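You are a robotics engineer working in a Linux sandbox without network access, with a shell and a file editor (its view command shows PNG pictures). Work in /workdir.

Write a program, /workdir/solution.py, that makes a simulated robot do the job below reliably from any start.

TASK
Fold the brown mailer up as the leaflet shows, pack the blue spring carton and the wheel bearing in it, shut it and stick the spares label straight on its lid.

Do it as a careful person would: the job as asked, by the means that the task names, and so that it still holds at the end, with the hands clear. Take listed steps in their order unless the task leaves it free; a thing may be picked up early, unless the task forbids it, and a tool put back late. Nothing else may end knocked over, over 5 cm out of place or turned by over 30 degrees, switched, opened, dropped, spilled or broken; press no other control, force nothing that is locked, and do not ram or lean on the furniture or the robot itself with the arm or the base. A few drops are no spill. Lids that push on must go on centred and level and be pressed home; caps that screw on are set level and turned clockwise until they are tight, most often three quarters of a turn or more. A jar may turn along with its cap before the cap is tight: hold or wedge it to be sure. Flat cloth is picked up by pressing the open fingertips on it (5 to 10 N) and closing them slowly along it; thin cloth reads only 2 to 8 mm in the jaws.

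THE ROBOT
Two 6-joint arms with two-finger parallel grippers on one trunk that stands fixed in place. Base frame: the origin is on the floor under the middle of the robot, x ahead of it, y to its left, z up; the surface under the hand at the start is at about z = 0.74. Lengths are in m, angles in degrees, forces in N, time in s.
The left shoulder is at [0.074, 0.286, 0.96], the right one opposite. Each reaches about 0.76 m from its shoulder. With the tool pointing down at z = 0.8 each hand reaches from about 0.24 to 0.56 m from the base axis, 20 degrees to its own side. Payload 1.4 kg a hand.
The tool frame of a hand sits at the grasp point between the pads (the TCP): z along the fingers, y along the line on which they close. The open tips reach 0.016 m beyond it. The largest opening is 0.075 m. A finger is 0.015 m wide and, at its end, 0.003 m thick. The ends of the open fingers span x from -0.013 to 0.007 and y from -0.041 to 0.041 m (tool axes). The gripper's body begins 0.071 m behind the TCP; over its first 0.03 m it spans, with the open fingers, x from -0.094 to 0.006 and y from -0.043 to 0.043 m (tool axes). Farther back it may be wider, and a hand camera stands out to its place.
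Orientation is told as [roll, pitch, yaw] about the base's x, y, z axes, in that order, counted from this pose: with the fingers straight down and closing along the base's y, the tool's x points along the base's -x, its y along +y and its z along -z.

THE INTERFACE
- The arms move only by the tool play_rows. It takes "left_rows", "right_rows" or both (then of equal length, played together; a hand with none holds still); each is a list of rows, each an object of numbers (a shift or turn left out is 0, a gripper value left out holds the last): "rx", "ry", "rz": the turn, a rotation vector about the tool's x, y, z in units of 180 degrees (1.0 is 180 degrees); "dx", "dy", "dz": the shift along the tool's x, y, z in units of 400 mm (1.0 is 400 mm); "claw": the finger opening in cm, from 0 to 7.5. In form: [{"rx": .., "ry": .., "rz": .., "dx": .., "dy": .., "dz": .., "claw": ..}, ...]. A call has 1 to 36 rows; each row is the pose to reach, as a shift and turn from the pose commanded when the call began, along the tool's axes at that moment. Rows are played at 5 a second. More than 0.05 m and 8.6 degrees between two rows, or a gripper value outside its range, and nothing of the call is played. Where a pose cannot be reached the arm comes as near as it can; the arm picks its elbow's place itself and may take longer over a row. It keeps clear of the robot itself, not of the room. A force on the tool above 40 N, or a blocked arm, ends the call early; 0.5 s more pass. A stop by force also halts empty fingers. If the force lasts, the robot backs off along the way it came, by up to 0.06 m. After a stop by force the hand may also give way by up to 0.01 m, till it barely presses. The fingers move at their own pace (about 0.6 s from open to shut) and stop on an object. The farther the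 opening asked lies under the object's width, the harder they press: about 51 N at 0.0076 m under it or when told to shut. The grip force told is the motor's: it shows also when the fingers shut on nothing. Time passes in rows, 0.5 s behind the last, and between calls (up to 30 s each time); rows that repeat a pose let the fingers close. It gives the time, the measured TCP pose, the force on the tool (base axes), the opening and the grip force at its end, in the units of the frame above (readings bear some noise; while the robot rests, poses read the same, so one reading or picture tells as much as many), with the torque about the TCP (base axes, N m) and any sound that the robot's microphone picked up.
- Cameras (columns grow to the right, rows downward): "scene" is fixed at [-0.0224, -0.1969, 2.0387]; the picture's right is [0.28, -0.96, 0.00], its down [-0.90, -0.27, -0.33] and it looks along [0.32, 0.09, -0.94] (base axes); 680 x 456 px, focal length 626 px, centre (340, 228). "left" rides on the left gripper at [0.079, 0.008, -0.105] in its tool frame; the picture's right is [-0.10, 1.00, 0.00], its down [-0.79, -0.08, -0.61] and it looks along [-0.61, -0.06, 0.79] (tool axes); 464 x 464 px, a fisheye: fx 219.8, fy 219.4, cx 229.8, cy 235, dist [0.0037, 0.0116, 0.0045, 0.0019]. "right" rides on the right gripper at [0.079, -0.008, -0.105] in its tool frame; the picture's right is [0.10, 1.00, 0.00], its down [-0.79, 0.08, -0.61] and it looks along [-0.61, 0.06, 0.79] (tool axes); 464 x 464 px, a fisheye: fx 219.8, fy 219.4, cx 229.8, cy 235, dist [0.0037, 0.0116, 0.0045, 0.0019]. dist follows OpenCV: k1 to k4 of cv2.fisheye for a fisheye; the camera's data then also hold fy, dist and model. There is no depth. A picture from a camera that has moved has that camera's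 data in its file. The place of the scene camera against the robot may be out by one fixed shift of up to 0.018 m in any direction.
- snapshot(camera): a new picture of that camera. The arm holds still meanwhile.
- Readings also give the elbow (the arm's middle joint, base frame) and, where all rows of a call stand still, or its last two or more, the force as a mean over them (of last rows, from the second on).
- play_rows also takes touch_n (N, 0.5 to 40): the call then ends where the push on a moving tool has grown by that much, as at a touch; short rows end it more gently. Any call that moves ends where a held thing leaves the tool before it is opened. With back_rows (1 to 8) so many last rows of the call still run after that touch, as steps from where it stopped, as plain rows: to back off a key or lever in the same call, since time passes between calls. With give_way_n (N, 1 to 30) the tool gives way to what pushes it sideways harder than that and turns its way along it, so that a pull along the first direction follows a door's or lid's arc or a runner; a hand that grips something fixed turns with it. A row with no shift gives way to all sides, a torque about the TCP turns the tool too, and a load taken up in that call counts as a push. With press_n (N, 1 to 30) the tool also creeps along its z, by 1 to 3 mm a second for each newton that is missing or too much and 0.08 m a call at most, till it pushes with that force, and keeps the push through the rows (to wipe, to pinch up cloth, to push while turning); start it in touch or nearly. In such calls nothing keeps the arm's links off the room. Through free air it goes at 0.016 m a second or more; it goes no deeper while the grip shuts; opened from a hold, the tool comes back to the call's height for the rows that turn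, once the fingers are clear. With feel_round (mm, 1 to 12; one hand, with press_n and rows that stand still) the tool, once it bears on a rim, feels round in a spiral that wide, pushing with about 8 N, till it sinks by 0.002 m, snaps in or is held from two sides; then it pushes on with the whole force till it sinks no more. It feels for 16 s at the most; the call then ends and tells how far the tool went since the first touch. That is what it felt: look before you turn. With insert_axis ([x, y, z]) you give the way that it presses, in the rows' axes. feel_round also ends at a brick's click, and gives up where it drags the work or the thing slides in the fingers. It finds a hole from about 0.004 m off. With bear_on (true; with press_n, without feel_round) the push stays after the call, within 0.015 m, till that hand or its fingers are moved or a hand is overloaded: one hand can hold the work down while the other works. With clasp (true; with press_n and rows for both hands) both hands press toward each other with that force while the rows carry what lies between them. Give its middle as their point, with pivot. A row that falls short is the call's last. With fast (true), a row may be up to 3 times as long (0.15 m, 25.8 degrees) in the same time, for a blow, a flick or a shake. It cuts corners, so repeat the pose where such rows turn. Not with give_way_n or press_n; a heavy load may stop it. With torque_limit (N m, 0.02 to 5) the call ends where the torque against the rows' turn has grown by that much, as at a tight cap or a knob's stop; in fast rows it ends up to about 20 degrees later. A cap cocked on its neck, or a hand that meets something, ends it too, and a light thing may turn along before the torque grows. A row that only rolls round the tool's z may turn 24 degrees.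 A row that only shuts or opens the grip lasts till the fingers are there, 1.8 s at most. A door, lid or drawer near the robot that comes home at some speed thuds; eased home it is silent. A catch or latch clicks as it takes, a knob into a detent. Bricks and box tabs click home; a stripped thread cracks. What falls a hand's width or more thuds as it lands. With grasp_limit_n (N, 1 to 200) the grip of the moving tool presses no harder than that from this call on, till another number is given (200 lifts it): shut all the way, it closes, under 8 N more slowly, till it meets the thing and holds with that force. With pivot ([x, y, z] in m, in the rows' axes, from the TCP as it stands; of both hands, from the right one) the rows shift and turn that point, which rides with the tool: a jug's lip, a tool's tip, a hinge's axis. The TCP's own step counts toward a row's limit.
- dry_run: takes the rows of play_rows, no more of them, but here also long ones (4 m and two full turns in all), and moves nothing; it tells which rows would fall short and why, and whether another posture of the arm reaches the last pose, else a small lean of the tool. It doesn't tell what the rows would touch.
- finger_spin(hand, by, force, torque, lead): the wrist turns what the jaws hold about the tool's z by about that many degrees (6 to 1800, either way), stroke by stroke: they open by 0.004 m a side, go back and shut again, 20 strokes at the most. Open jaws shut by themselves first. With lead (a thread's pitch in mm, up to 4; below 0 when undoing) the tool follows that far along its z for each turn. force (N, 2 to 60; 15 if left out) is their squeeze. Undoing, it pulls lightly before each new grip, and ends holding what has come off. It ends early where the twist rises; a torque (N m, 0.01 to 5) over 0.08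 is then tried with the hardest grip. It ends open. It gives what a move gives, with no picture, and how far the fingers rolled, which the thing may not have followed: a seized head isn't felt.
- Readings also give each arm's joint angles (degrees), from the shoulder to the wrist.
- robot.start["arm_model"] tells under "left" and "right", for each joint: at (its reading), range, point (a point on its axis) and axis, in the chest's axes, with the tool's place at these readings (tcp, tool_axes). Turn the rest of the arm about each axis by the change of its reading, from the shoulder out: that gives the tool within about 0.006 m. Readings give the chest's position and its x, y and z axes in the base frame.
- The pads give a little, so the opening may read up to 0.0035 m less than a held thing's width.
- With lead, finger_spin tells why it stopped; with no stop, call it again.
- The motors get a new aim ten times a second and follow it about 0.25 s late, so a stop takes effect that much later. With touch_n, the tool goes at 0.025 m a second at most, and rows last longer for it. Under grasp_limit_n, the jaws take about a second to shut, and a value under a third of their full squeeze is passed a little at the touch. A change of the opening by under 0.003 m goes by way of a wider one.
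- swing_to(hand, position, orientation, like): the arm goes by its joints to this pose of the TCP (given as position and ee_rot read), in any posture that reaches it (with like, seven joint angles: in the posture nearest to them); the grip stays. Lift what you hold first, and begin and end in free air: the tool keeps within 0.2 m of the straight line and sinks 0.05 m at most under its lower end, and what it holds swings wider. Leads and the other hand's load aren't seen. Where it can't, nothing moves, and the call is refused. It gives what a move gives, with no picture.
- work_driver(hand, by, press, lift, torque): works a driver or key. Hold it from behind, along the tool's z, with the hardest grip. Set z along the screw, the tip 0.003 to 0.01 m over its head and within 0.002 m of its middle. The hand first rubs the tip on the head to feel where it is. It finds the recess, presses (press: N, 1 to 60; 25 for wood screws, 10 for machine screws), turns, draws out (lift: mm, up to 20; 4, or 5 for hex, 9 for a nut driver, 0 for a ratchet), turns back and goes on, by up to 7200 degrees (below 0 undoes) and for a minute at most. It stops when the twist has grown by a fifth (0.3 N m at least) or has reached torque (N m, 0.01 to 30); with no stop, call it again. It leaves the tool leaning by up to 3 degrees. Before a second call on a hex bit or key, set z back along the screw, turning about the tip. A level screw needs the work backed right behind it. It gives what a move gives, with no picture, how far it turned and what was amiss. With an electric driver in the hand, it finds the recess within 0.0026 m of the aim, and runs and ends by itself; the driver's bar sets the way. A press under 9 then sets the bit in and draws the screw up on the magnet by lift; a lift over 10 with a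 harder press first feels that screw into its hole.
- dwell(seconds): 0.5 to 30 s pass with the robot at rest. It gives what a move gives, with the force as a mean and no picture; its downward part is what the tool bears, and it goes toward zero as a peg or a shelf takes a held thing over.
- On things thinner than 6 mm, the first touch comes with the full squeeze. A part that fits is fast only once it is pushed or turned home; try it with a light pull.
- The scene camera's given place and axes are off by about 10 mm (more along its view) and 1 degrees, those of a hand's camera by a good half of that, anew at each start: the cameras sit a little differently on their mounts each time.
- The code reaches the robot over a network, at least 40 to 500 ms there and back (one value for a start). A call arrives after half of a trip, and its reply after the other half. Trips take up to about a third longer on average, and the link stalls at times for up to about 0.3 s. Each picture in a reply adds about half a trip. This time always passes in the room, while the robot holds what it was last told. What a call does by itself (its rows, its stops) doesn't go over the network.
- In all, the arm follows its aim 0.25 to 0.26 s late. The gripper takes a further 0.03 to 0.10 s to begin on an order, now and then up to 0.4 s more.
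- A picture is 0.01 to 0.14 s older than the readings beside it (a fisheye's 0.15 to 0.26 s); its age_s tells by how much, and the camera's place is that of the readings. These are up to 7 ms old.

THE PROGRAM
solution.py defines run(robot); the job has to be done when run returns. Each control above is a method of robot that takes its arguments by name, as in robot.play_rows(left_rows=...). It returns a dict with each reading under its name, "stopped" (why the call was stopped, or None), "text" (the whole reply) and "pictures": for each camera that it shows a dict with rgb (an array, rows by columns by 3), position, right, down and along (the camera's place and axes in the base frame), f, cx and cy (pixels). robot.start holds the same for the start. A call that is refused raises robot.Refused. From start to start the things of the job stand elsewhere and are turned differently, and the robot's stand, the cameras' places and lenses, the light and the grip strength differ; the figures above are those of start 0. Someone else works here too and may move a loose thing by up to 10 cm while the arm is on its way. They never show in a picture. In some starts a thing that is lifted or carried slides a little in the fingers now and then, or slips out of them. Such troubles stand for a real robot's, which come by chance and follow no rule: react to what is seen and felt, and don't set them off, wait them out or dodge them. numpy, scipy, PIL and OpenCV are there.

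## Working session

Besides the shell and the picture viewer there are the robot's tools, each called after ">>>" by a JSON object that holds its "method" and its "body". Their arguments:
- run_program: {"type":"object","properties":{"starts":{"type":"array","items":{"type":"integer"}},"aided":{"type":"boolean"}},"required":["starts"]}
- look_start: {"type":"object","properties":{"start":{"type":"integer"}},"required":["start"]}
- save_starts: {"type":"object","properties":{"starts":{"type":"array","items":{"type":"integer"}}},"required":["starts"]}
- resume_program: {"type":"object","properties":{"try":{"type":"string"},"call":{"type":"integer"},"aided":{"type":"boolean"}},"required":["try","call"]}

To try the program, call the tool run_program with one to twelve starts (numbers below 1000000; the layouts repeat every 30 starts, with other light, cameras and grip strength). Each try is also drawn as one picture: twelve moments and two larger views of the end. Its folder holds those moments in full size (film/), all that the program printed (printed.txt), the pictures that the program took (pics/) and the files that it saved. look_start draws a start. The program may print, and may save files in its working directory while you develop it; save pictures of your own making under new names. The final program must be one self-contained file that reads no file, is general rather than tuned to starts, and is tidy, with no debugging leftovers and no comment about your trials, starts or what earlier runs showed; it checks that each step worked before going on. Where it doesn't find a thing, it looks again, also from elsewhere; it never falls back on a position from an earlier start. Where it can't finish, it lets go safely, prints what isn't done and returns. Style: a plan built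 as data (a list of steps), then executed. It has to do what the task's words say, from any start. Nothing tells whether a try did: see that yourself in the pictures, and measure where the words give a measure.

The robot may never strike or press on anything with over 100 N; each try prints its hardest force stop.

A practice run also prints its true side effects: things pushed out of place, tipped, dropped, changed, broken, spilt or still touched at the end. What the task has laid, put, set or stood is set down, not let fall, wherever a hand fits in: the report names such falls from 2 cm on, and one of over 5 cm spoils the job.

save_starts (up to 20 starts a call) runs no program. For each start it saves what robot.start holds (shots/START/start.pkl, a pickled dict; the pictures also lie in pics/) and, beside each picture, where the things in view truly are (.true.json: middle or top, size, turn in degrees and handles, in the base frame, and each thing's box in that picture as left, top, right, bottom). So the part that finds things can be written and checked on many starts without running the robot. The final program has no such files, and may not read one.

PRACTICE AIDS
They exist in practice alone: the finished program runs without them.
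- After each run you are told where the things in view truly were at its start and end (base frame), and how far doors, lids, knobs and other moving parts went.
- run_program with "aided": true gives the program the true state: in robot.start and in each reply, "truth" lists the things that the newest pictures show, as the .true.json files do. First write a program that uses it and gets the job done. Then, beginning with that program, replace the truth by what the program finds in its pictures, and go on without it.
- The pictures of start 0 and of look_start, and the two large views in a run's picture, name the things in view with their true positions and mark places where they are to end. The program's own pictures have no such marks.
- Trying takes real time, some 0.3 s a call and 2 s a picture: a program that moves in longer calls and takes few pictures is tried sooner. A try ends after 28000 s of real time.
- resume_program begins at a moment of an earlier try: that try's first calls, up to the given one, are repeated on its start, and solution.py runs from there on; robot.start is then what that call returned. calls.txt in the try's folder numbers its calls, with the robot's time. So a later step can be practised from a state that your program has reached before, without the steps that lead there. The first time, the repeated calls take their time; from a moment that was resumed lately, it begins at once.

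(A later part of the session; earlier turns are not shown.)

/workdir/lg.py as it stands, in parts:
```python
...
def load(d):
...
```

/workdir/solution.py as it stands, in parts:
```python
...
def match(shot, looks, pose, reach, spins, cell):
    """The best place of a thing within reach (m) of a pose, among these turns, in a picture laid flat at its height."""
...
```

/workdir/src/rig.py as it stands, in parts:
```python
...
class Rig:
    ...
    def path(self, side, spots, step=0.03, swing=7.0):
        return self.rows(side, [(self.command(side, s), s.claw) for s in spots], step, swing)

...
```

```bash
cd /workdir
sed -n '/^class Roll/,/^def straddling/p' src/spots.py | head -56; awk '$1>=203 && $1<=290' runs/052_start6/notes.txt | grep -v TIGHT | cut -c1-130
```

```text
class Roll:
    """The spots of one hand that stands a side wall up and rolls it over the ears."""

    def __init__(self, box, side, pitch=-34):
        self.site = Site(box, Stance(side, f"{side} outer wall", -SIGN[side], pitch, 0))
        self.names = side_panels(side)

    def spot(self, u, z, lean, finger, gap, folds, push=(0, 0), claw=None):
        return self.site.spot(u, z, lean, finger, gap, push, gap if claw is None else claw,
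                              dict(zip(self.names, folds)), self.names)

    def under(self, angle, flap, radius=104.0, push=1.2):
        cos, sin = cos_sin(angle)
        return self.spot(radius * cos + 4 * sin, radius * sin - 4 * cos, np.interp(angle, (40, 88), (38, 45)), 0, 0,
                         (max(flap, angle + 5), 0, 0), (-push * sin, push * cos))

    def behind(self, angle, back=0.0):
        """The open fingers round a flap that is curled already, or drawn back from there."""
        cos, sin = cos_sin(angle)
        u, z = np.array([44 * cos + 8 * sin, 44 * sin - 8 * cos]) + back * np.array(cos_sin(40))
        return self.spot(u, z, 50, 1, 74, (angle, 55, 50))

    def opening(self):
        return [self.spot(9, 96, 45, 0, 0, (88, 0, 0), (-1.2, 0))] + [
            self.spot(3, 94, 45, -1, gap, (90, 0, 0), (-1.5, 0)) for gap in (12, 24, 36, 48, 60)]

    def over(self):
        return [self.spot(-12, 94, 45, -1, 60, (90, 10, 10), (-3, -1)),
                self.spot(-26, 88, 45, -1, 60, (90, 20, 20), (-3, -2)),
                self.spot(2.5, 35, 45, 1, 60, (90, 35, 35), (-2, -3))]

    def down(self, press=3.0):
        return [self.spot(2.5, z, lean, 1, gap, (90, fold, fold), (-1, -press))
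                for lean, gap, z, fold in ((30, 52, 32, 48), (15, 46, 28, 62), (0, 40, 23, 72))]

    def shutting(self, rise):
        return [self.spot(2, PINCH_HEIGHT + rise, 0, 1, gap, (90, 90, 90), (0, -1)) for gap in (34, 27, 21)] + [
            self.spot(2, PINCH_HEIGHT + rise, 0, 1, 9, (90, 90, 90), claw=0)]

    def seating(self, rise, claw, press=0.0):
        return self.site.spot(-3.4, PINCH_HEIGHT + rise, push=(0, -press), claw=claw, folds=dict(zip(self.names, ROLLED)), touch=self.names)

    def leaving(self):
        spots = [self.spot(u, z, lean, 0, 34, (90, 90, 90)) for u, z, lean in ((-3, 18, 0), (-3, 50, 7), (-6, 82, 22))]
        for spot, forward in zip(spots, (0, 0.012, 0.012)):
            spot.pose = frame(None, -forward * self.site.box[:3, 1]) @ spot.pose
        return spots

    def topping(self, height, press=0.0):
        """The side of the shut fingers across the top of the wall."""
        return self.spot(-21, 60 + height, 52, 0, 0, (90, 90, 90), (0, -press))

    def outline(self):
        return [self.under(10, 20, 145, 0), self.under(45, 20), self.opening()[-1], self.over()[-1], *self.down()[1:]]


203 lift_si R[85 -1 71]g60/0F[3 -2 2] rfe=96 rwt=31 riw=13
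204 lift_si R[74 -2 56]g60/0F[2 1 2] rwt=56
205 roll_si R[72 -3 45]g52/0F[1 -1 2] rwt=85 riw=11
206 roll_si R[72 -3 36]g46/0F[1 0 3] rbe=96 rwt=95 riw=23
207 roll_si R[74 -1 23]g40/1F[0 0 3] rfe=92 rbe=93 rwt=97 riw=44
208 pinch_s R[78 0 20]g32/2F[4 -3 1] riw=53
209 pinch_s R[81 0 19]g27/0F[0 0 2] rfe=89 rbe=89 row=89 rwt=91 riw=67
210 pinch_s R[83 1 20]g22/11F[-1 0 2] rwt=88 riw=75
211 pinch_s R[90 1 21]g9/41F[-1 0 1] rwt=69 riw=111 box 427 162 -91
212 pinch_s R[89 1 20]g13/0F[1 -1 0] riw=107
213 pinch_s R[89 1 20]g10/6F[2 -1 1] riw=109
214 pinch_s R[89 -1 16]g10/6F[1 -1 8]
215 pinch_s R[88 0 16]g17/0F[1 -1 0]
216 roll_si R[89 -1 16]g34/0F[0 1 0]
217 roll_si R[92 -13 45]g34/0F[-4 2 -1]
218 roll_si R[88 -14 77]g34/0F[-3 1 -2]
219 look r 151 0.99 5 [0 -2 -1] dbox -6 -4 -0.5 rwt+10 riw-10
219 ## t510 click the right wall's tabs home
220 latch_s R[70 0 73]g0/44F[0 0 1]
221 latch_s R[72 -4 55]g0/44F[0 -1 9]
223 latch_s R[73 -6 53]g0/44F[0 -1 11] riw=108
224 latch_s R[73 -2 85]g0/45F[0 1 -2]
224 ## t530 Trouble while trying to click the right wall's tabs home: no click was heard
225 back_of R[102 -27 111]g0/44F[-1 0 1]
227 back_of L[-31 32 195]g2/58F[0 -1 0]
228 back_of L[-32 32 195]g27/0F[0 0 0] tf=34
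229 back_of L[-53 4 226]g27/0F[1 1 0] l=1 tf=30 riw=99 box 424 163 -89
231 look s 213 0.99 3 dbox -6 -3 -0.5 tf+16
231 see carton s [-4. -2.] 0
231 see bearing s NO
231 see feeder s [-8. -3.] -0
231 see leaflet s (0.60 -0.06 -12)
231 ## t544 click the right wall's tabs home
233 look l 145 0.81 7 [-1 1 1] dbox -6 -3 -0.6 tf+16 rwt+10 riw-8
234 seize L[-32 39 192]g50/0F[-1 -1 1] riw=107
235 seize L[-32 41 194]g2/58F[0 -1 0] bw=87 l=4 tf=41 box 433 163 -90 tilt2
236 take_ha L[-34 40 190]g2/58F[0 -2 5] bw=90 tf=40
237 hold_do L[-34 40 189]g2/57F[1 -2 5]
238 look s 134 0.98 5 dbox -7 -4 -0.2 tf+5 rwt+10 riw-8
239 hold_do L[-34 39 189]g2/58F[1 -3 5] tf=43 row=87 tilt2
241 look r 175 0.97 9 [3 0 0] dbox -6 -3 -0.4 rwt+10 riw-8
242 latch_s R[74 -2 71]g0/44F[1 -2 2] row=90
243 latch_s R[73 -3 55]g0/44F[1 0 8] bw=88
245 latch_s R[74 -4 53]g0/44F[0 -1 10] riw=106
246 latch_s R[72 -1 83]g0/45F[1 0 0]
246 ## t580 Trouble while trying to click the right wall's tabs home: no click was heard
247 back_of R[99 -26 111]g0/44F[-1 1 -1]
249 back_of L[-32 39 192]g2/58F[0 0 0] rfe=87 row=87
250 back_of L[-32 40 191]g27/0F[0 -1 0] l=1 tf=31
251 back_of L[-54 13 225]g27/0F[0 0 -1] riw=99
253 look s 207 1.00 1 dbox -6 -3 -0.4 tf+12
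253 see carton s [-4. -2.] -1
253 see bearing s NO
253 see feeder s [-9. -4.] -1
253 see leaflet s (0.60 -0.06 -12)
253 ## t594 click the right wall's tabs home
255 look l 129 0.93 12 [-1 0 0] dbox -6 -4 -0.6 rwt+10 riw-6
256 seize L[-33 45 201]g50/0F[0 0 0] riw=105
257 seize L[-33 45 199]g2/58F[0 0 0] rwt=80 riw=64 box 431 165 -90
258 take_ha L[-34 44 197]g2/58F[-1 0 4]
259 hold_do L[-34 42 192]g2/57F[-1 1 5] bw=86 tf=45
260 look s 120 0.84 0 dbox -6 -3 -0.3 riw+35
262 look r 151 0.85 3 [0 1 0] dbox -7 -3 -0.5 row+35 rwt+27 riw+35
263 latch_s R[71 3 71]g0/44F[1 0 1] row=52 rwt=53
264 latch_s R[70 2 61]g0/45F[0 -1 8] rfe=90 riw=68
266 latch_s R[72 0 59]g0/44F[0 0 10] rwt=48 riw=72
267 latch_s R[73 -1 83]g0/44F[0 0 0] row=49 rwt=51 riw=64
267 ## t629 Trouble while trying to click the right wall's tabs home: no click was heard
268 back_of R[101 -24 110]g0/45F[-1 1 0]
270 back_of L[-33 43 194]g2/59F[0 -1 0] row=87 rwt=80
271 back_of L[-33 43 194]g27/0F[0 0 0] tf=32
272 back_of L[-55 16 228]g27/0F[1 1 -1] bw=81 tf=30 rfe=86
274 look s 180 0.87 2 dbox -6 -3 -0.6 l-4 tf+17
274 see carton s [-4. -3.] 1
274 see bearing s NO
274 see feeder s [-9. -4.] -0
274 see leaflet s (0.60 -0.06 -12)
274 ## t643 roll the right wall over the ears
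276 look l 132 0.85 12 [0 0 0] dbox -6 -3 -0.5 l-5 tf+6
277 seize L[-34 70 200]g50/0F[-1 0 0] row=46 rwt=54
278 seize L[-33 70 199]g2/58F[0 -1 0] tf=33 box 433 166 -90
279 take_ha L[-34 71 197]g2/58F[-2 4 6]
280 hold_do L[-35 45 192]g2/58F[-1 1 6] bw=84 l=3 tf=46
281 look s 161 0.99 0 dbox -7 -3 -0.7
282 hold_do L[-34 47 192]g2/58F[0 -1 6] box 431 165 -89
284 look r 180 0.98 6 [0 1 0] dbox -6 -3 -0.7 rwt-6 riw+7
285 hold_do L[-35 33 191]g2/58F[-1 1 6] bw=87 rfe=88 row=49 rwt=51
286 straddl R[106 -2 54]g74/0F[0 -1 1]
287 straddl R[99 -1 57]g74/0F[0 0 -1]
288 straddl R[94 -1 59]g74/0F[0 0 -1] row=51
289 straddl R[90 0 61]g74/0F[0 2 -3] row=58
290 straddl R[80 -8 40]g60/0F[2 0 1] row=67
```

```bash
cd /workdir && for s in 2 3 4 6 8 14; do echo "== $s"; grep -h 'pinch_s\|latch_s\|roll the\|no click' runs/052_start$s/notes.txt | grep -v TIGHT | awk '/roll the/{print; next} /no click/{print "NOCLICK"; next} {print}' | grep -v 'g[23][0-9]/' | sed 's/pinch_s/p/;s/latch_s/L/;s/ box.*//;s/ [rl][fb]e=[0-9]*//g' | cut -c1-75; done
```

```text
== 2
226 ## t552 roll the right wall over the ears
243 p R[89 1 23]g8/43F[-2 1 1] rwt=69 riw=111
244 p R[89 1 23]g12/0F[1 -1 1] riw=107
245 p R[89 1 23]g9/11F[0 0 1] riw=111
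246 p R[90 0 20]g9/11F[0 -1 9] rwt=72 riw=108
247 p R[90 -2 16]g17/0F[2 -2 0] rwt=80 riw=99 click, click
252 L R[72 1 76]g0/43F[0 -1 1]
253 L R[75 -4 56]g0/43F[1 -1 7]
254 L R[73 -1 88]g0/44F[-1 0 -1]
287 ## t679 roll the left wall over the ears
304 p L[-88 1 24]g9/41F[1 -1 2] lwt=70 liw=110
305 p L[-89 1 24]g14/0F[0 -1 1]
306 p L[-88 1 24]g10/5F[0 -1 0] liw=108
307 p L[-89 2 24]g13/0F[0 0 1]
308 p L[-89 2 24]g9/3F[0 -1 1] liw=111
309 p L[-89 0 17]g10/4F[1 0 7] lwt=80 liw=100 click, click
310 p L[-92 -3 18]g18/0F[0 -1 0] liw=98
315 L L[-73 1 76]g0/40F[0 0 1]
316 L L[-75 -3 57]g0/39F[1 1 6]
317 L L[-74 -2 88]g0/39F[0 -1 -2]
== 3
239 ## t594 roll the right wall over the ears
256 p R[90 1 21]g8/41F[-1 0 2] rwt=70 riw=110
257 p R[89 0 21]g13/0F[1 0 0] riw=107
258 p R[89 0 21]g9/17F[0 0 1] riw=111
259 p R[89 0 21]g13/0F[2 -2 1] riw=108
260 p R[89 0 21]g10/10F[2 -1 1] riw=110
261 p R[90 1 21]g13/0F[0 0 0] riw=107
262 p R[89 0 21]g10/5F[2 -1 1] riw=109
263 p R[87 0 21]g14/7F[1 -1 1] riw=103
264 p R[87 0 21]g14/7F[1 0 1]
265 p R[87 0 21]g14/6F[1 0 1]
266 p R[87 0 21]g14/6F[0 0 1]
267 p R[87 0 21]g14/6F[0 0 1]
268 p R[87 0 21]g13/5F[0 0 1]
269 p R[88 0 21]g13/6F[0 0 1]
270 p R[88 0 21]g13/5F[0 0 1]
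271 p R[90 -2 17]g9/24F[1 -1 10] riw=109
272 p R[91 -3 10]g17/0F[0 0 -1] rwt=81 riw=98 click, click
277 L R[70 0 74]g0/40F[-1 0 1]
278 L R[73 -3 55]g0/39F[0 0 7]
279 L R[73 -3 84]g0/39F[0 0 -1]
312 ## t756 roll the left wall over the ears
329 p L[-88 4 22]g9/46F[0 0 2] lwt=69 liw=111
330 p L[-88 3 22]g9/32F[0 0 1]
331 p L[-88 3 22]g11/6F[0 0 2] liw=107
332 p L[-89 3 22]g13/1F[1 0 1]
333 p L[-89 3 22]g10/13F[0 0 2] liw=110
334 p L[-89 2 19]g10/13F[1 -1 12] lwt=71
335 p L[-90 2 19]g17/0F[0 0 1] liw=107
340 L L[-75 3 73]g0/39F[0 0 1]
341 L L[-77 1 58]g0/38F[-1 -2 8]
342 L L[-77 0 57]g0/38F[0 0 10]
343 L L[-76 0 86]g0/38F[1 0 -1]
NOCLICK
359 L L[-76 2 73]g0/39F[0 0 1] low=52 lwt=53 liw=64
360 L L[-76 4 62]g0/39F[-1 -1 8] l=-1 liw=68
361 L L[-77 3 60]g0/39F[0 -1 10] low=53 lwt=51 liw=69
362 L L[-77 -1 86]g0/39F[-1 0 0] l=1 low=52 liw=64
NOCLICK
369 ## t886 roll the left wall over the ears
391 p L[-90 2 19]g8/41F[2 0 0] liw=112
392 p L[-88 1 18]g13/1F[1 0 0] liw=106
393 p L[-89 1 18]g9/4F[2 1 0] liw=111
394 p L[-90 0 15]g9/4F[0 -1 7] lwt=74 liw=106
395 p L[-92 -3 15]g17/0F[-1 -1 0] llw=0
400 L L[-76 2 75]g0/36F[0 0 1] bw=92
401 L L[-78 0 57]g0/36F[1 1 5] lwt=80 liw=100
402 L L[-79 -1 56]g0/36F[1 1 9] click, click
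403 L L[-77 -1 87]g0/36F[0 0 -1]
== 4
223 ## t543 roll the right wall over the ears
240 p R[91 0 25]g8/40F[1 -1 0] rwt=69 riw=111
241 p R[90 0 24]g12/0F[1 -1 0] riw=107
243 p R[90 0 24]g12/6F[1 0 -1]
244 p R[90 -1 23]g12/6F[0 0 1]
245 p R[89 -1 23]g14/7F[0 0 2] rwt=71 riw=102
246 p R[89 -1 23]g14/6F[0 0 1]
247 p R[89 -1 23]g14/6F[0 0 1]
248 p R[89 -1 23]g14/6F[0 0 1]
249 p R[89 -1 23]g14/6F[0 0 2]
250 p R[89 -1 23]g14/5F[0 0 1]
251 p R[89 -1 23]g13/6F[0 0 2]
252 p R[89 -1 23]g13/6F[0 0 1]
253 p R[89 -1 23]g13/6F[-1 1 1]
254 p R[89 -1 23]g13/4F[0 0 1]
255 p R[89 -1 23]g13/5F[0 1 1]
256 p R[91 -1 23]g9/12F[1 0 1] rwt=68 riw=112
257 p R[91 -2 20]g9/35F[1 0 10] rwt=70 riw=110
258 p R[88 -2 19]g16/0F[1 -1 0]
263 L R[70 -3 75]g0/42F[1 -1 1]
264 L R[74 -8 55]g0/41F[0 -1 8]
266 L R[75 -8 53]g0/41F[0 -1 10] riw=108
267 L R[72 -5 87]g0/41F[-1 0 -2]
NOCLICK
296 L R[72 -4 75]g0/42F[1 -1 2]
297 L R[74 -8 55]g0/42F[2 -2 8]
299 L R[75 -8 53]g0/42F[0 0 10] riw=106
300 L R[71 -4 87]g0/42F[-1 0 0]
NOCLICK
313 ## t739 Not done: click the right wall's tabs home; bring the left side
== 6
194 ## t462 roll the right wall over the ears
211 p R[90 1 21]g9/41F[-1 0 1] rwt=69 riw=111
212 p R[89 1 20]g13/0F[1 -1 0] riw=107
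213 p R[89 1 20]g10/6F[2 -1 1] riw=109
214 p R[89 -1 16]g10/6F[1 -1 8]
215 p R[88 0 16]g17/0F[1 -1 0]
220 L R[70 0 73]g0/44F[0 0 1]
221 L R[72 -4 55]g0/44F[0 -1 9]
223 L R[73 -6 53]g0/44F[0 -1 11] riw=108
224 L R[73 -2 85]g0/45F[0 1 -2]
NOCLICK
242 L R[74 -2 71]g0/44F[1 -2 2] row=90
243 L R[73 -3 55]g0/44F[1 0 8] bw=88
245 L R[74 -4 53]g0/44F[0 -1 10] riw=106
246 L R[72 -1 83]g0/45F[1 0 0]
NOCLICK
263 L R[71 3 71]g0/44F[1 0 1] row=52 rwt=53
264 L R[70 2 61]g0/45F[0 -1 8] riw=68
266 L R[72 0 59]g0/44F[0 0 10] rwt=48 riw=72
267 L R[73 -1 83]g0/44F[0 0 0] row=49 rwt=51 riw=64
NOCLICK
274 ## t643 roll the right wall over the ears
297 p R[90 -2 13]g9/44F[-1 1 -1] rwt=70 riw=111
298 p R[90 -1 14]g14/0F[-2 1 -1] riw=109
299 p R[91 -1 14]g9/2F[1 -1 0]
300 p R[90 -5 3]g10/3F[0 0 4] rwt=81 riw=100 click, click
301 p R[91 -3 7]g17/0F[0 0 -1]
306 L R[71 0 70]g0/39F[0 -1 1]
307 L R[72 -2 54]g0/40F[1 -2 8]
308 L R[71 0 84]g0/40F[1 1 0]
341 ## t779 roll the left wall over the ears
358 p L[-82 0 25]g14/34F[-2 -2 4] lwt=73 liw=98
362 p L[-85 0 22]g8/41F[1 2 2] low=90 lwt=69 liw=111
363 p L[-85 0 22]g12/0F[1 1 1] liw=108
364 p L[-85 -1 22]g9/17F[0 0 1] liw=111
365 p L[-85 0 22]g13/1F[1 1 0] liw=106
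366 p L[-86 0 22]g9/7F[0 -1 0] liw=110
367 p L[-86 -2 19]g9/8F[0 -1 10] lwt=80 liw=100 click, click
368 p L[-85 -2 19]g17/0F[-1 -1 1] liw=98
373 L L[-69 -1 76]g0/41F[0 0 2]
374 L L[-72 -5 56]g0/41F[1 1 6]
375 L L[-69 -2 89]g0/41F[0 0 -2]
== 8
217 ## t519 roll the right wall over the ears
236 p R[90 1 20]g8/43F[0 0 1] l=6 rwt=71 riw=109
237 p R[90 1 20]g13/0F[1 -1 0] rwt=77 riw=102
239 p R[93 -1 18]g9/8F[-1 1 -1] click, click
240 p R[91 -2 18]g9/7F[3 -1 0]
241 p R[92 -4 14]g9/8F[1 -1 8]
242 p R[89 -2 12]g17/0F[0 0 0]
247 L R[69 -1 76]g0/43F[0 -1 1]
248 L R[73 -5 54]g0/42F[0 -1 7]
249 L R[70 -2 87]g0/43F[-1 -1 -1] riw=99
282 ## t652 roll the left wall over the ears
302 p L[-89 -8 20]g8/41F[1 1 -2] lwt=72 liw=108
303 p L[-90 -7 21]g13/1F[0 0 -1] lwt=76 liw=104
305 p L[-89 -6 22]g11/0F[0 1 -1]
306 p L[-89 -3 25]g9/60F[1 1 -1] lwt=82 click, click
307 p L[-91 -3 25]g13/0F[1 1 0] liw=98
308 p L[-91 -2 25]g9/12F[0 0 0]
309 p L[-90 -4 22]g9/12F[0 -2 10]
310 p L[-92 -4 23]g17/0F[0 -1 0]
315 L L[-72 0 74]g0/43F[0 -1 2] fw=85
316 L L[-74 -3 56]g0/43F[1 -1 6]
317 L L[-72 -3 87]g0/43F[0 0 -1]
== 14
207 ## t480 roll the right wall over the ears
226 p R[91 1 22]g9/41F[-1 1 2] l=5 rwt=72 riw=108
227 p R[91 0 20]g14/0F[0 1 0] rwt=78 riw=101
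228 p R[91 -1 19]g9/30F[0 0 0] rwt=81 riw=100 click, click
229 p R[91 -1 19]g13/0F[1 -1 1]
230 p R[91 -1 19]g9/8F[-1 1 1]
231 p R[91 -2 17]g9/9F[1 -1 10]
232 p R[90 -2 16]g17/0F[0 0 0] riw=97
237 L R[72 -2 74]g0/40F[-1 0 1]
238 L R[74 -4 55]g0/40F[0 0 7]
239 L R[74 -2 84]g0/40F[-2 3 -2]
272 ## t610 roll the left wall over the ears
291 p L[-90 -6 20]g8/41F[1 1 -1] lwt=71 liw=109
292 p L[-90 -5 21]g14/0F[0 0 -1]
294 p L[-91 -4 22]g12/0F[0 0 -1]
295 p L[-91 -4 23]g9/33F[1 0 0]
296 p L[-90 -3 23]g13/0F[1 1 0]
297 p L[-90 -3 23]g9/9F[0 0 0] lwt=79
298 p L[-90 -5 20]g9/9F[0 -1 9] liw=100 click, click
299 p L[-91 -6 18]g17/0F[0 0 -1] lwt=82 liw=97
304 L L[-72 -1 71]g0/41F[0 0 1]
305 L L[-75 -4 54]g0/40F[1 1 6]
306 L L[-73 -4 85]g0/40F[0 -2 -1]
```

```bash
cd /workdir && cat lg.py v/t40.py; cat > v/t45.py <<'E'
import sys,re,pickle,numpy as np
sys.path.insert(0,'/workdir'); import lg
for run in sys.argv[1:]:
    L={d['n']:d for d in lg.load(run) if d['what']!='start'}; print('==',run); last=None
    for l in open(f'runs/{run}/notes.txt'):
        m=re.match(r'(\d+) (pinch_s|latch_s) ([LR])\[(.*?)\]g(\d+)/(\d+)F\[(.*?)\]',l)
        if not m or 19<int(m[5]): continue
        d=L[int(m[1])]; s={'L':'left','R':'right'}[m[3]]; T={t['name']:t for t in d['truth']}
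        try: o,t,i=[T[f'brown mailer {s} {k}']['now'] for k in('outer wall','wall top','inner wall')]
        except KeyError: continue
        e=lambda a:np.exp(1j*np.radians(a)); p=1.5j+59.1*e(o)+6.8*e(o+t)+57.8*e(o+t+i)
        k=(round(p.real,1),round(p.imag,1),m[2])
        if k!=last: print(m[1],m[2][0]+m[3],'%.1f/%s'%(d[s+'_finger_gap']*1000,m[6]),'F'+m[7].split()[-1],'%.1f %.1f %.1f'%(o,t,i),'u%.1f z%.1f'%(p.real,p.imag),'CLICK' if 'click' in l else '')
        last=k
E
python v/t45.py 052_start6 052_start4 052_start3 | head -90
```

```text
import pickle,sys,glob,numpy as np
np.set_printoptions(suppress=True,linewidth=200,precision=4)
def load(d):
    if not d.startswith('runs/'): d='runs/'+d
    out=[]
    with open(d+'/log.pkl','rb') as f:
        while True:
            try: out.append(pickle.load(f))
            except EOFError: break
    return out
import sys; sys.path.insert(0,'/workdir'); import lg,re,numpy as np
for run in sys.argv[1:]:
    run,_,rng=run.partition(':')
    L={d['n']:d for d in lg.load(run)}
    for l in open('/workdir/runs/%s/notes.txt'%run):
        m=re.match(r'(\d+) (pinch_s|claw\S+|job|latch_s) ([RL])(\[.*?\])g.*?F(\[.*?\])',l)
        if not m: continue
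        n=int(m[1]); d=L.get(n)
        if rng and not int(rng.split('-')[0])<=n<=int(rng.split('-')[1]): continue
        s='right' if m[3]=='R' else 'left'; T={t['name'][13:]:t for t in d.get('truth',[]) if t['name'].startswith('brown')}
        a=[T.get(k,{}).get('now',np.nan) for k in (s+' outer wall',s+' wall top',s+' inner wall',s+' front ear',s+' back ear','front wall','back wall')]
        if d[s+'_finger_gap']>.02: continue
        o,t,i=np.radians(np.cumsum(a[:3])); u=-(59.2*np.cos(o)+6.8*np.cos(t)+57.8*np.cos(i)); z=59.2*np.sin(o)+6.8*np.sin(t)+57.8*np.sin(i)
        print(run[:3],run[9:],n,m[2][:5],m[4],'g%.1f/%.0f'%(d[s+'_finger_gap']*1e3,d[s+'_gripper_force']),m[5],*a,'| u%.1f z%.1f'%(u,z))
== 052_start6
211 pR 8.7/41 F1 90.0 69.3 110.8 u-6.3 z5.2 
212 pR 13.4/0 F0 89.7 69.7 107.3 u-9.4 z5.3 
213 pR 9.8/6 F1 89.9 69.4 109.1 u-7.9 z5.2 
214 pR 9.8/6 F8 89.9 69.4 109.2 u-7.8 z5.2 
220 lR 0.0/44 F1 89.8 69.6 108.7 u-8.1 z5.2 
221 lR 0.0/44 F9 89.8 69.9 108.2 u-8.3 z5.2 
223 lR 0.0/44 F11 89.7 70.1 107.5 u-8.8 z5.2 
242 lR 0.0/44 F2 89.6 69.8 106.5 u-10.1 z5.3 
243 lR 0.0/44 F8 89.6 70.1 106.0 u-10.3 z5.3 
245 lR 0.0/44 F10 89.6 70.4 105.5 u-10.5 z5.3 
246 lR 0.0/45 F0 89.6 70.1 105.6 u-10.7 z5.4 
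263 lR 0.0/44 F1 51.8 53.1 63.7 u-21.9 z65.9 
264 lR 0.0/45 F8 52.1 52.2 67.6 u-22.6 z62.9 
266 lR 0.0/44 F10 51.1 48.5 71.8 u-21.2 z62.8 
267 lR 0.0/44 F0 48.6 51.2 64.3 u-17.7 z68.4 
297 pR 8.7/44 F-1 90.0 69.5 110.6 u-6.3 z5.2 
298 pR 13.5/0 F-1 89.8 69.5 109.1 u-7.8 z5.2 
299 pR 9.4/2 F0 89.9 70.8 109.3 u-6.3 z5.0 
300 pR 9.5/3 F4 89.6 80.8 99.6 u-6.3 z3.9 CLICK
301 pR 17.3/0 F-1 89.6 80.8 98.4 u-7.5 z3.9 
306 lR 0.3/39 F1 89.6 80.8 98.4 u-7.5 z3.9 
358 pL 14.0/34 F4 90.5 72.6 98.4 u-15.6 z5.4 
362 pL 8.3/41 F2 90.0 68.9 111.1 u-6.3 z5.2 
363 pL 12.5/0 F1 89.7 69.7 107.6 u-9.1 z5.3 
364 pL 9.1/17 F1 90.0 69.0 111.0 u-6.3 z5.2 
365 pL 13.0/1 F0 89.6 69.7 106.2 u-10.5 z5.4 
366 pL 9.2/7 F0 90.0 70.1 110.0 u-6.3 z5.1 
367 pL 9.3/8 F10 89.8 80.3 100.0 u-6.4 z4.0 CLICK
368 pL 17.4/0 F1 89.6 81.1 98.2 u-7.4 z3.9 
373 lL 0.0/41 F2 89.6 81.1 98.2 u-7.4 z3.9 
374 lL 0.0/41 F6 89.6 81.1 98.1 u-7.5 z3.9 
== 052_start4
240 pR 8.4/40 F0 90.0 69.1 111.0 u-6.3 z5.2 
241 pR 12.3/0 F0 89.7 69.8 107.1 u-9.5 z5.3 
243 pR 12.3/6 F-1 89.7 70.3 104.4 u-11.7 z5.4 
244 pR 12.2/6 F1 89.6 70.3 104.6 u-11.5 z5.4 
245 pR 13.6/7 F2 89.9 71.3 101.8 u-13.4 z5.4 
246 pR 13.6/6 F1 89.9 71.3 101.9 u-13.3 z5.4 
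247 pR 13.6/6 F1 89.8 71.3 102.0 u-13.2 z5.4 
250 pR 13.5/5 F1 89.7 71.2 102.2 u-13.1 z5.4 
251 pR 13.1/6 F2 89.7 71.2 102.3 u-13.0 z5.4 
253 pR 13.1/6 F1 89.6 71.2 102.4 u-12.9 z5.4 
254 pR 13.0/4 F1 89.6 71.2 102.5 u-12.8 z5.4 
256 pR 9.1/12 F1 90.1 67.8 112.1 u-6.4 z5.4 
257 pR 8.7/35 F10 90.0 70.2 109.9 u-6.3 z5.1 
258 pR 16.3/0 F0 89.9 69.4 109.4 u-7.6 z5.2 
263 lR 0.0/42 F1 89.9 69.4 109.1 u-7.9 z5.2 
264 lR 0.0/41 F8 89.8 69.7 108.6 u-8.1 z5.2 
266 lR 0.0/41 F10 89.8 70.0 108.0 u-8.4 z5.2 
267 lR 0.0/41 F-2 89.8 69.8 108.1 u-8.5 z5.2 
296 lR 0.0/42 F2 89.7 69.7 107.0 u-9.7 z5.3 
297 lR 0.0/42 F8 89.7 70.1 106.5 u-9.8 z5.3 
299 lR 0.0/42 F10 89.6 70.2 106.0 u-10.2 z5.3 
300 lR 0.0/42 F0 89.6 69.9 106.2 u-10.3 z5.3 
== 052_start3
256 pR 8.3/41 F2 90.0 70.1 110.0 u-6.3 z5.1 
257 pR 12.7/0 F0 89.7 69.7 107.3 u-9.4 z5.3 
258 pR 8.9/17 F1 90.0 69.0 111.0 u-6.3 z5.2 
259 pR 13.0/0 F1 89.8 69.7 107.8 u-8.9 z5.2 
260 pR 9.7/10 F1 90.2 68.9 109.9 u-7.6 z5.2 
261 pR 12.8/0 F0 89.7 69.8 107.1 u-9.5 z5.3 
262 pR 10.5/5 F1 90.0 69.3 108.6 u-8.5 z5.2 
263 pR 13.7/7 F1 90.0 70.8 102.7 u-13.0 z5.4 
264 pR 13.6/7 F1 89.9 70.7 102.9 u-12.9 z5.4 
265 pR 13.6/6 F1 89.9 70.7 103.0 u-12.8 z5.4 
266 pR 13.5/6 F1 89.8 70.7 103.1 u-12.6 z5.4 
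267 pR 13.5/6 F1 89.8 70.7 103.2 u-12.5 z5.4 
269 pR 13.4/6 F1 89.7 70.7 103.3 u-12.4 z5.4 
270 pR 13.4/5 F1 89.7 70.7 103.4 u-12.3 z5.4 
271 pR 8.7/24 F10 90.0 71.2 108.9 u-6.3 z5.0 
272 pR 16.9/0 F-1 89.6 80.7 98.5 u-7.5 z4.0 CLICK
277 lR 0.0/40 F1 89.6 80.7 98.5 u-7.5 z4.0 
329 pL 8.7/46 F2 90.0 69.0 111.0 u-6.3 z5.2 
331 pL 11.0/6 F2 89.7 69.7 107.1 u-9.6 z5.3 
332 pL 13.1/1 F1 89.7 69.7 107.0 u-9.7 z5.3 
333 pL 9.5/13 F2 90.0 69.6 110.4 u-6.4 z5.2 
334 pL 9.5/13 F12 89.9 70.9 109.2 u-6.3 z5.0 
335 pL 17.4/0 F1 89.7 69.8 106.9 u-9.7 z5.3 
340 lL 0.3/39 F1 89.7 69.8 106.6 u-10.0 z5.3 
341 lL 0.3/38 F8 89.6 70.2 106.1 u-10.1 z5.3 
342 lL 0.3/38 F10 89.6 70.2 105.8 u-10.4 z5.3 
343 lL 0.3/38 F-1 89.6 70.0 105.9 u-10.5 z5.3 
359 lL 0.3/39 F1 51.5 53.4 63.6 u-21.6 z65.8 
360 lL 0.3/39 F8 52.6 52.2 67.5 u-23.1 z62.8 
361 lL 0.3/39 F10 53.0 50.7 69.0 u-23.4 z62.7 
362 lL 0.3/39 F0 51.5 50.7 64.4 u-20.9 z67.8 
391 pL 8.3/41 F0 90.0 68.5 111.6 u-6.2 z5.3 
392 pL 13.3/1 F0 89.7 69.4 106.4 u-10.6 z5.4 
393 pL 9.4/4 F0 90.0 69.3 110.7 u-6.4 z5.2 
```

```bash
cd /workdir && ls runs | grep -E '^0(4[5-9]|5[01])'; cat src/z3.py src/z4.py src/z5.py src/z6.py; for r in 046 047 048 049 050; do for d in runs/${r}_*; do echo == $d; grep -v 'TIGHT\|look\|chose' $d/notes.txt | cut -c1-100 | tail -n +1 | grep 'g[0-9]/\|g1[0-9]/\|##' | head -24; done; done
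```

```text
045_start0
045_start2
045_start6
046_start2
047_start2
048_start2
049_start2
050_start2
051_start18
RESUME=lambda s:('042_start7',71)
def job(x):
    st=Stance(L,'tuck flap',1,-15,0)
    def d():
        T=inverse(x.world.box())@x.tool(L); g=x.gap(L); tips=sorted([carry(T,(.004,s*g/2,TIP))*1000 for s in(-1,1)],key=lambda p:abs(p[1]))
        return 'in %.0f z%.1f d%.1f'%(tips[0][1],tips[0][2],(tips[0][2]-tips[1][2])*.074/g)
    site=x.site(st)
    x.move(L,[site.prising(0,-3.5,74),site.prising(0,-3.5,74,21)],.006,2.5); x.note(d())
    for r in (-5,-6.5,-8,-6.5,-5,-3.5,-2,-3.5,-5):
        x.move(L,[site.prising(0,r,74,21)],.006,2.5); x.note('roll',r,d())
    for r in (-5,-3.5,-6.5):
        site=x.site(st); x.move(L,[site.prising(0,r,74),site.prising(0,r,74,21)],.006,2.5); x.note('try',r,d())
        x.move(L,[site.prising(0,r,70,21,0)],rest=4,grasp_limit_n=16); x.note(d())
        for a in (0,4,8):
            if x.gap(L)>.05: x.move(L,[site.prising(0,a,x.gap(L)*1000,22.5-.19*a)],.012,5,0)
        x.move(L,[x.shifted(L,3,0,74),x.shifted(L,3,12),x.shifted(L,10,30)],.015,4); x.world.loosen_box(.004,1.5)
        x.arrive(L,lambda:x.site(st).prising(14,-3.5,74,claw=74))
if START in (2,4):
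    _pinch=Job.pinch_side
    def pinch_side(x,side,roll):
        if side not in x.__dict__.setdefault('spoilt',[]) and side==(L if START==2 else R):
            x.spoilt.append(side); x.insist(side,roll.shutting(0)[:-1],.01); return True
        return _pinch(x,side,roll)
    Lab.pinch_side=pinch_side
if START in (6,14):
    _lay=Job.lay_label; _laying=Tab.laying
    def lay_label(x):
        Tab.laying=lambda t,lean:_laying(Tab(t.frame@inverse(Tab(frame(),t.stance).frame)@frame(turn(UP,-4),(0,-.011,0)),t.stance),lean)
        try: _lay(x)
        finally: Tab.laying=_laying
    Lab.lay_label=lay_label
# the plan holds Job's own functions: point it at the overrides
for stage in PLAN:
    for k,st in enumerate(stage): stage[k]=st._replace(action=(getattr(Lab,st.action[0].__name__),*st.action[1:]))
AT={2:('044_start2',227),6:('044_start6',226),14:('044_start14',240)}
RESUME=lambda s:AT[s]
def job(x):
    side=R; roll=Roll(x.world.box(),side)
    x.insist(side,[roll.shutting(0)[0]])
    x.pinch_side(side,roll)
    x.insist(side, roll.leaving(), 0.015, rest=0, grasp_limit_n=200)
    x.expect(dict(zip(roll.names, (*ROLLED, 90, 90))), 2)
    x.inspect(side, roll.names[0])
    x.latch_side(side)
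RESUME=lambda s:('044_start18',350)
STOP=7
if 0:
    _g=Job.guide
    def guide(x,lead,*states):
        if 'spoilt' in x.__dict__: return _g(x,lead,*states)
        lead=_g(x,lead,*[(s[0],s[1],min(s[2],85),*s[3:]) for s in states])
        if states[-1][2]>104: x.expect({'tuck flap':107},3)
        if states[-1][1]>70: x.spoilt=1
        return lead
    Lab.guide=guide
== runs/046_start2
228 job R[89 3 24]g9/23F[-2 1 0] fw=86 bw=87 l=6 tf=44 lfe=-5 lbe=-2 rfe=90 rbe=90 row=90 rwt=70 riw
228 sq R[89 3 24]g9/23F[-2 1 0]
229 claw8.0 R[89 3 24]g9/23F[-1 1 0]
230 claw2.5 R[89 3 24]g9/23F[-1 1 0]
231 claw7.0 R[89 3 24]g9/22F[-1 1 0]
232 claw2.5 R[89 3 24]g9/22F[-1 1 0]
233 claw9.0 R[89 2 23]g13/0F[0 0 0] riw=107
234 claw2.5 R[89 2 24]g9/44F[0 0 0] riw=111
235 claw6.0 R[89 2 23]g9/44F[0 0 0]
236 claw9.5 R[89 2 23]g10/6F[1 0 0] riw=108
237 claw2.5 R[89 2 23]g8/47F[0 0 0] riw=111
238 claw10.5 R[88 1 24]g12/7F[0 0 1] riw=106
239 claw2.5 R[90 2 24]g8/43F[-1 0 1] riw=111
== runs/047_start2
232 pinch_s R[89 3 23]g9/41F[0 0 1] row=90 rwt=69 riw=111
233 pinch_s R[88 2 23]g13/0F[0 0 0] riw=107
234 pinch_s R[89 2 23]g9/23F[-1 1 1] rwt=70 riw=110
235 pinch_s R[89 1 21]g9/24F[1 -2 7]
236 pinch_s R[91 -1 19]g17/0F[1 -1 0]
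241 latch_s R[71 0 75]g0/44F[1 -1 1]
242 latch_s R[75 -5 56]g0/45F[1 -1 9]
244 latch_s R[75 -5 54]g0/44F[-1 0 10] riw=108
245 latch_s R[72 -2 88]g0/45F[0 0 -1]
== runs/048_start2
228 job R[89 3 24]g9/42F[-3 2 0] fw=86 bw=87 l=5 tf=44 lfe=-5 rfe=90 rbe=90 row=90 rwt=70 riw=110 bo
228 sq R[89 3 24]g9/42F[-3 2 0]
229 claw13.5 R[89 3 24]g14/0F[-1 1 0] riw=107
230 claw0.0 R[89 3 24]g10/6F[-1 1 1] riw=109
231 claw13.5 R[90 2 24]g13/0F[0 0 0]
232 claw0.0 R[89 1 23]g9/5F[-1 0 0] riw=110
233 claw13.5 R[91 1 22]g13/0F[-1 0 0]
234 claw0.0 R[90 0 23]g9/12F[0 0 0]
235 claw14.0 R[88 0 23]g14/1F[0 0 0] rwt=72 riw=101
236 claw9.0 R[90 0 23]g9/5F[1 -1 0] rwt=70 riw=110
237 claw14.0 R[89 0 23]g14/0F[2 -1 0] riw=105
239 heed L[-37 30 190]g2/57F[0 0 8] riw=109
239 claw9.5 R[89 0 24]g10/6F[0 0 0]
240 claw14.0 R[89 0 24]g14/0F[0 0 0]
241 claw10.0 R[89 0 24]g10/1F[0 0 0]
242 claw14.0 R[89 0 24]g14/0F[0 0 0]
243 claw0.0 R[90 0 24]g9/23F[0 0 0]
244 job R[89 -1 22]g9/23F[-1 1 8]
245 job R[89 -2 19]g17/0F[1 -1 0] riw=107
== runs/049_start2
232 heed L[-37 30 191]g2/58F[-1 0 8] row=89 rwt=85 riw=79
234 pinch_s R[89 2 23]g9/42F[-2 1 1] rwt=69 riw=111
235 pinch_s R[88 1 21]g13/0F[1 0 0] riw=107
236 pinch_s R[88 0 21]g10/6F[2 -1 0] riw=109
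237 pinch_s R[88 -2 19]g10/6F[1 0 7]
238 pinch_s R[90 -3 18]g17/0F[2 -1 0]
243 latch_s R[71 -3 73]g0/44F[0 0 1]
244 latch_s R[73 -6 55]g0/44F[0 -1 7]
246 latch_s R[74 -8 53]g0/44F[0 -1 11] riw=107
247 latch_s R[73 -6 83]g0/44F[-1 0 -1]
== runs/050_start2
232 pinch_s R[89 2 23]g8/42F[1 -1 0] rwt=71 riw=110
233 pinch_s R[89 2 23]g13/0F[1 0 0]
234 pinch_s R[89 2 23]g9/29F[1 -1 0] l=5
235 pinch_s R[89 2 23]g12/0F[0 0 0]
236 pinch_s R[88 1 23]g9/28F[-1 1 1]
237 pinch_s R[89 2 23]g13/0F[1 0 0]
238 pinch_s R[89 2 23]g9/9F[0 0 0] bw=86
239 pinch_s R[88 0 20]g9/9F[0 0 9] rwt=75 riw=105
240 pinch_s R[89 -1 18]g17/0F[2 -1 0] rwt=80 riw=100
245 latch_s R[72 0 77]g0/42F[0 0 1]
246 latch_s R[75 -4 55]g0/42F[0 0 7] click, click
247 latch_s R[73 -1 87]g0/42F[1 0 -1]
```

```bash
cd /workdir && cat v/t41.py rs.py ov.py; cat src/sight.py
```

```text
"""Replay looks from the state before them: fold errors and box error. python v/t41.py run a b [loosen]"""
import sys; sys.path.insert(0,'/workdir')
from rs import *
def replay(run,a,b,loose=0):
    L=load(run)
    for d in L:
        n=d['n']
        if a<=n<=b and d.get('pictures') and d['what']=='snapshot':
            x=at(run,n-1); cam=list(d['pictures'])[0]; x.note=lambda *a:None
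            if loose: x.world.loosen_box(loose,1.5)
            sh=Shot(d['pictures'][cam],cam,x.world); x.world.arrive(sh); x.prepare(sh); Job.fit(x,sh)
            x.truth={t['name']:t for t in d['truth']}; w=x.world; t=x.true_box(); v=w.x[PART['box']]
            print(run,n,cam[0],sh.fit.count,'%.2f %.0f'%(sh.fit.share,sh.fit.surprise),'dbox %.0f %.0f %.1f' % ((v[0] - t[0]) * 1000, (v[1] - t[1]) * 1000, wrap(v[5] - t[2])) if t else '',
              *['%s%+.0f' % (''.join(k[0] for k in m.split()), w.fold(m) - x.ang(m)) for m in BLANK.names[1:] if abs(w.fold(m) - x.ang(m)) > 3.5 and 'top' not in m])
if __name__=='__main__':
    for s in sys.argv[2:]:
        r,a,b=s.split(':'); replay(r,int(a),int(b),float(sys.argv[1]))
"""Restore the rig at a call of a run: x=at(run,n)"""
from env import *
exec(compile(open('/workdir/src/lab.py').read().split('def run(')[0],'lab','exec'))
def at(run,n):
    x=Lab.__new__(Lab); os.chdir('/workdir/v')
    Lab.log=lambda *a:None
    class Rb: start=None; Refused=Exception
    x.__init__(Rb(),(run,n)); os.chdir('/workdir'); return x
def near(x,side,k=4):
    c,r=x.balls(side)[0],RADII; d=BLANK.distances(x.world.panels(),c)-r; b=inverse(x.world.box())
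    for i in np.argsort(d.min(1))[:k]:
        j=d[i].argmin(); loc=HAND_CENTRES[j]*1000 if j<len(HAND_CENTRES) else 'arm%d'%j
        print('  ',BLANK.names[i],'%.0f'%(d[i,j]*1000),'ball',loc,'at',(carry(b,c[j])*1000).round())
"""Overlay: python ov.py size cols run n [n...] [run n...] -> v/a.png ; n = call number of the look. Model after the look (true=1: true angles)"""
from rs import *
from pics import sheet
import sys
def overlay(x,sh,k=2):
    w=x.world; im=cv2.resize(sh.rgb.copy(),None,fx=k,fy=k,interpolation=cv2.INTER_CUBIC)
    loc=carry(inverse(w.camera(sh)),BLANK.rim(w.panels())); px=sh.pixels(loc)
    for p in px: cv2.circle(im,tuple(((p+.5)*k).astype(int)),0,(0,0,255),-1)
    e=Edges(w,sh,w.x); off,found=e.search(sh,np.full(len(e.owner),3.)) if len(e.owner) else ([],[])
    inner,outer=sample(sh.evidence('card'),e.pixels+e.across*[[[-2.]],[[4.]]]) if len(e.owner) else ([],[])
    for p,o,f,a,b in zip(e.pixels,off,found,inner,outer): cv2.circle(im,tuple(((p+.5)*k).astype(int)),1,(0,255,0) if f and abs(o)<1.2 else (255,0,0) if a<-.5 else (255,0,255) if b>.5 else (255,255,0),-1)
    if sh.dist is None:
        c=np.clip((sh.project(w.box()[:3,3])*k).astype(int),110*k,None); im=im[c[1]-110*k:c[1]+80*k,c[0]-95*k:c[0]+95*k]
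    return im
def shot(run,n,L=None):
    d=[d for d in (L or load(run)) if d['n']==n and d.get('pictures')][0]; cam=list(d['pictures'])[0]
    y=at(run,n); return y,y.prepare(Shot(d['pictures'][cam],cam,y.world))
if __name__=='__main__':
    ims=[]
    for a in sys.argv[3:]:
        if 'start' in a: run=a; L=load(run); continue
        x,sh=shot(run,int(a),L); ims.append(overlay(x,sh,2 if sh.dist is not None else 3))
    sheet(ims,int(sys.argv[1]),int(sys.argv[2]))


# ------------------------------------------------- following the mailer's edges

CHROMA = 3.0


class Shot(View):
    """A picture, with what the edge search needs of it."""

    def __init__(self, data, camera, world):
        super().__init__(data)
        self.camera, self.given = camera, self.pose
        if camera in SIDES:
            self.joints = world.chains[camera].solve(self.given @ inverse(world.mounts[camera]))
        self.smooth = cv2.GaussianBlur(self.rgb.astype("f4"), (0, 0), 0.7)
        self.light, self.blue = self.smooth.mean(-1), self.smooth[..., 2].copy()
        self.hidden = np.zeros(self.light.shape, "f4")
        self.white = self.redness = self.paleness = self.card = None

    def balance(self, white):
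        """Take this colour for the table's. Card is redder than that even in shadow, and paleness rises at its edge."""
        red, green, _ = np.moveaxis((self.smooth + 4) / (white + 4), -1, 0).astype("f4")
        self.white, self.redness = white, np.log(red / green)
        self.paleness = self.blue + CHROMA * float(white.mean()) * (green - red)
        self.card = self.evidence("card")

    def table_colour(self):
        """The colour of the bare table, if the picture shows much of it."""
        x, y = np.meshgrid(np.arange(0.34, 0.62, 0.01), np.arange(-0.5, 0.5, 0.01))
        pixels = self.project(np.stack([x, y, 0 * x + TABLE], -1))
        colours = sample(self.smooth, pixels)[self.inside(pixels) & (sample(self.hidden, pixels) == 0)]
        if len(colours) > 500:
            low, high = np.percentile(colours[:, 2], (72, 92))
            return np.median(colours[(colours[:, 2] >= low) & (colours[:, 2] <= high)], 0)
        return np.full(3, 255.0)

    def rise(self, points, step):
        """How much paler the picture is a step beyond these points than a step before them; NaN where it can't tell."""
        pixels = [self.project(points + way) for way in (-step, step)]
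        before, beyond = (np.where(self.inside(p) & (sample(self.hidden, p) == 0), sample(self.blue, p) + 5, np.nan) for p in pixels)
        return np.log(beyond / before)

    def hide(self, centres, radii):
        """Rule out what these balls cover."""
        local = carry(inverse(self.pose), centres)
        room = np.square(local).sum(1) - np.square(radii)
        ahead = room > np.square(radii)
        height, width = self.light.shape
        rays = self.rays(np.stack(np.meshgrid(np.arange(0.5, width, 2), np.arange(0.5, height, 2)), -1))
        covered = (rays @ local[ahead].T > np.sqrt(room[ahead])).any(-1)
        self.hidden = np.maximum(self.hidden, cv2.resize(covered.astype("f4"), (width, height)))

    def evidence(self, colour):
        """For each pixel, whether it has this colour (1) or not (-1); 0 where it can't tell."""
        red, green, blue = np.moveaxis(np.log((self.smooth + 4) / (self.white + 4)), -1, 0)
        light = self.light / self.white.mean()
        lit = np.clip((light - 0.15) / 0.1, 0, 1)
        redness, warmth = red - green, red - blue
        if colour == "card":
            value = np.minimum.reduce([(redness - 0.09) / 0.03, (0.4 - redness) / 0.05, (0.62 - green + blue) / 0.1])
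        elif colour == "pale":
            value = (0.07 - redness) / 0.04
        elif colour == "dark":
            value, lit = (0.48 - light) / 0.14, 1
        else:
            value = grey_closing((-warmth - 0.3) / 0.15, 9) if colour == "blue" else (redness - 0.33) / 0.1
            lit = np.clip((light - 0.08) / 0.08, 0, 1)
        return (np.clip(value, -1, 1) * lit * (1 - self.hidden)).astype("f4")

    def inside(self, pixels, margin=6):
        height, width = self.light.shape
        ok = (pixels > margin).all(-1) & (pixels < np.array([width, height]) - margin).all(-1)
        return ok & (np.linalg.norm(pixels - self.centre, axis=-1) < 228 if self.dist is not None else True)


class Edges:
    """The edges of the mailer that a picture should show, for one guess of the state."""

    def __init__(self, world, shot, x):
        panels, camera = world.panels(x), world.camera(shot, x)
        eye, owners = camera[:3, 3], panels[BLANK.owner]
        axes = owners[:, :3, :3]
        local_eye = np.einsum("nji,nj->ni", axes, eye - owners[:, :3, 3])
        cut_seen = ((local_eye - BLANK.points) * BLANK.normals).sum(1) > 0
        level = np.where((local_eye[:, 2] > CARD / 2) != cut_seen, CARD, 0.0)
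        points = np.einsum("nij,nj->ni", axes, BLANK.points + level[:, None] * UP) + owners[:, :3, 3]
        ways = np.einsum("nij,nj->ni", axes, np.cross(UP, BLANK.normals))
        into = np.einsum("nij,nj->ni", axes, -0.002 * BLANK.normals + (CARD / 2 - level[:, None]) * UP)
        to_camera = inverse(camera)
        pixels = shot.pixels(carry(to_camera, points))
        slopes = np.stack([(shot.pixels(carry(to_camera, points + 1e-5 * e)) - pixels) / 1e-5 for e in np.eye(3)], -1)
        along = np.einsum("nij,nj->ni", slopes, ways)
        across = np.c_[along[:, 1], -along[:, 0]] / (np.linalg.norm(along, axis=1, keepdims=True) + 1e-9)
        across *= -np.sign((across * np.einsum("nij,nj->ni", slopes, into)).sum(1))[:, None]

        def behind(offset):
            return BLANK.hits(panels, eye, shot.rays(pixels + offset * across) @ camera[:3, :3].T)[0]

        own, near, far = behind(-1.2), behind(1.5), behind(5.0)
        keep = shot.inside(pixels) & (carry(to_camera, points)[:, 2] > 0) & (np.linalg.norm(along, axis=1) > 120)
        keep &= (own == BLANK.owner) & (near < 0) & (far < 0) & (sample(shot.hidden, pixels[None])[0] == 0)
        self.owner, self.pixels, self.across = BLANK.owner[keep], pixels[keep], across[keep]
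        pull = np.einsum("ni,nij->nj", across, slopes)[keep]
        self.wrench = np.c_[pull, np.cross(points[keep], pull)]

    def jacobian(self, twists):
        return np.einsum("ni,nij->nj", self.wrench, twists[self.owner])

    def search(self, shot, reach):
        """How far across each edge the picture has it (pixels), and whether it was found."""
        ticks = np.arange(-np.ceil(reach.max()) - 3, np.ceil(reach.max()) + 3.01, 0.5)
        at = self.pixels[:, None] + self.across[:, None] * ticks[:, None]
        paleness, redness, light = (sample(layer, at) for layer in (shot.paleness, shot.redness, shot.light))
        ticks, step = ticks[6:-6], paleness[:, 8:-4] - paleness[:, 4:-8]
        inner, outer, contrast = redness[:, 1:-11], redness[:, 11:-1], light[:, 12:] / (light[:, :-12] + 1)
        score = step * (inner > 0.11) * (outer < np.minimum(inner - 0.07, 0.15)) * (contrast > 0.6) * (contrast < 5)
        score *= np.abs(ticks) <= reach[:, None]
        best = np.clip((score * np.exp(-0.5 * (ticks / reach[:, None]) ** 2)).argmax(1), 1, len(ticks) - 2)
        rows = np.arange(len(best))
        before, peak, after = (step[rows, best + k] for k in (-1, 0, 1))
        found = (score[rows, best] > 10) & (peak >= np.maximum(before, after) - 1)
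        return ticks[best] + 0.5 * np.clip(0.5 * (before - after) / (before - 2 * peak + after - 1e-6), -1, 1), found


def silhouette(shot, panels):
    """The pixels that the mailer covers."""
    local = carry(inverse(shot.pose), BLANK.rim(panels))
    pixels = np.round(np.clip(shot.pixels(local), -500, 1200) * 4).astype(np.int32)
    outline = np.zeros(shot.light.shape, "f4")
    for k in range(len(BLANK.names)):
        rim = pixels[(BLANK.owner == k) & (local[:, 2] > 0)]
        if len(rim) > 2:
            cv2.fillPoly(outline, [rim], 1, shift=2)
    return outline


Fit = namedtuple("Fit", "x cov count share surprise")


def follow_edges(world, shot, x=None, limit=30.0):
    """Fit the state to a picture, beginning at x and searching so many pixels at the most.

    The fit tells how many edge points agree, their share of those that agree or disagree, and how unlikely the change is.
    """
    x = world.x.copy() if x is None else x.copy()
    twists = world.twists(shot, x)
    for _ in range(7):
        edges = Edges(world, shot, x)
        if len(edges.owner) < 8:
            return Fit(world.x, world.cov, 0, 0.0, 0.0)
        jac = edges.jacobian(twists)
        doubt = np.sqrt(np.maximum(np.einsum("ni,ni->n", jac @ world.cov, jac), 0))
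        reach = np.clip(2.5 * doubt + 2, 2.5, limit)
        offsets, found = edges.search(shot, reach)
        target, change = offsets + jac @ (x - world.x), x - world.x
        for scale in (1.0, 0.5, 0.25, 0.15, 0.15):
            weights = found / (1 + ((target - jac @ change) / np.maximum(0.7, scale * reach)) ** 2) / 1.5 ** 2
            cov = world.posterior(jac, weights)
            change = cov @ (jac.T * weights) @ target
        x, limit = world.x + change, max(3.0, min(limit, reach.max()) * 0.6)
    agree = found & (np.abs(target - jac @ change) < 1.2)
    inner, outer = sample(shot.card, edges.pixels + edges.across * [[[-2.0]], [[4.0]]])
    disagree = ~agree & ((inner < -0.5) | (outer > 0.5))
    share = agree.sum() / (agree.sum() + disagree.sum() + 1)
    return Fit(x, cov, agree.sum(), share, change @ np.linalg.solve(world.cov, change))
```

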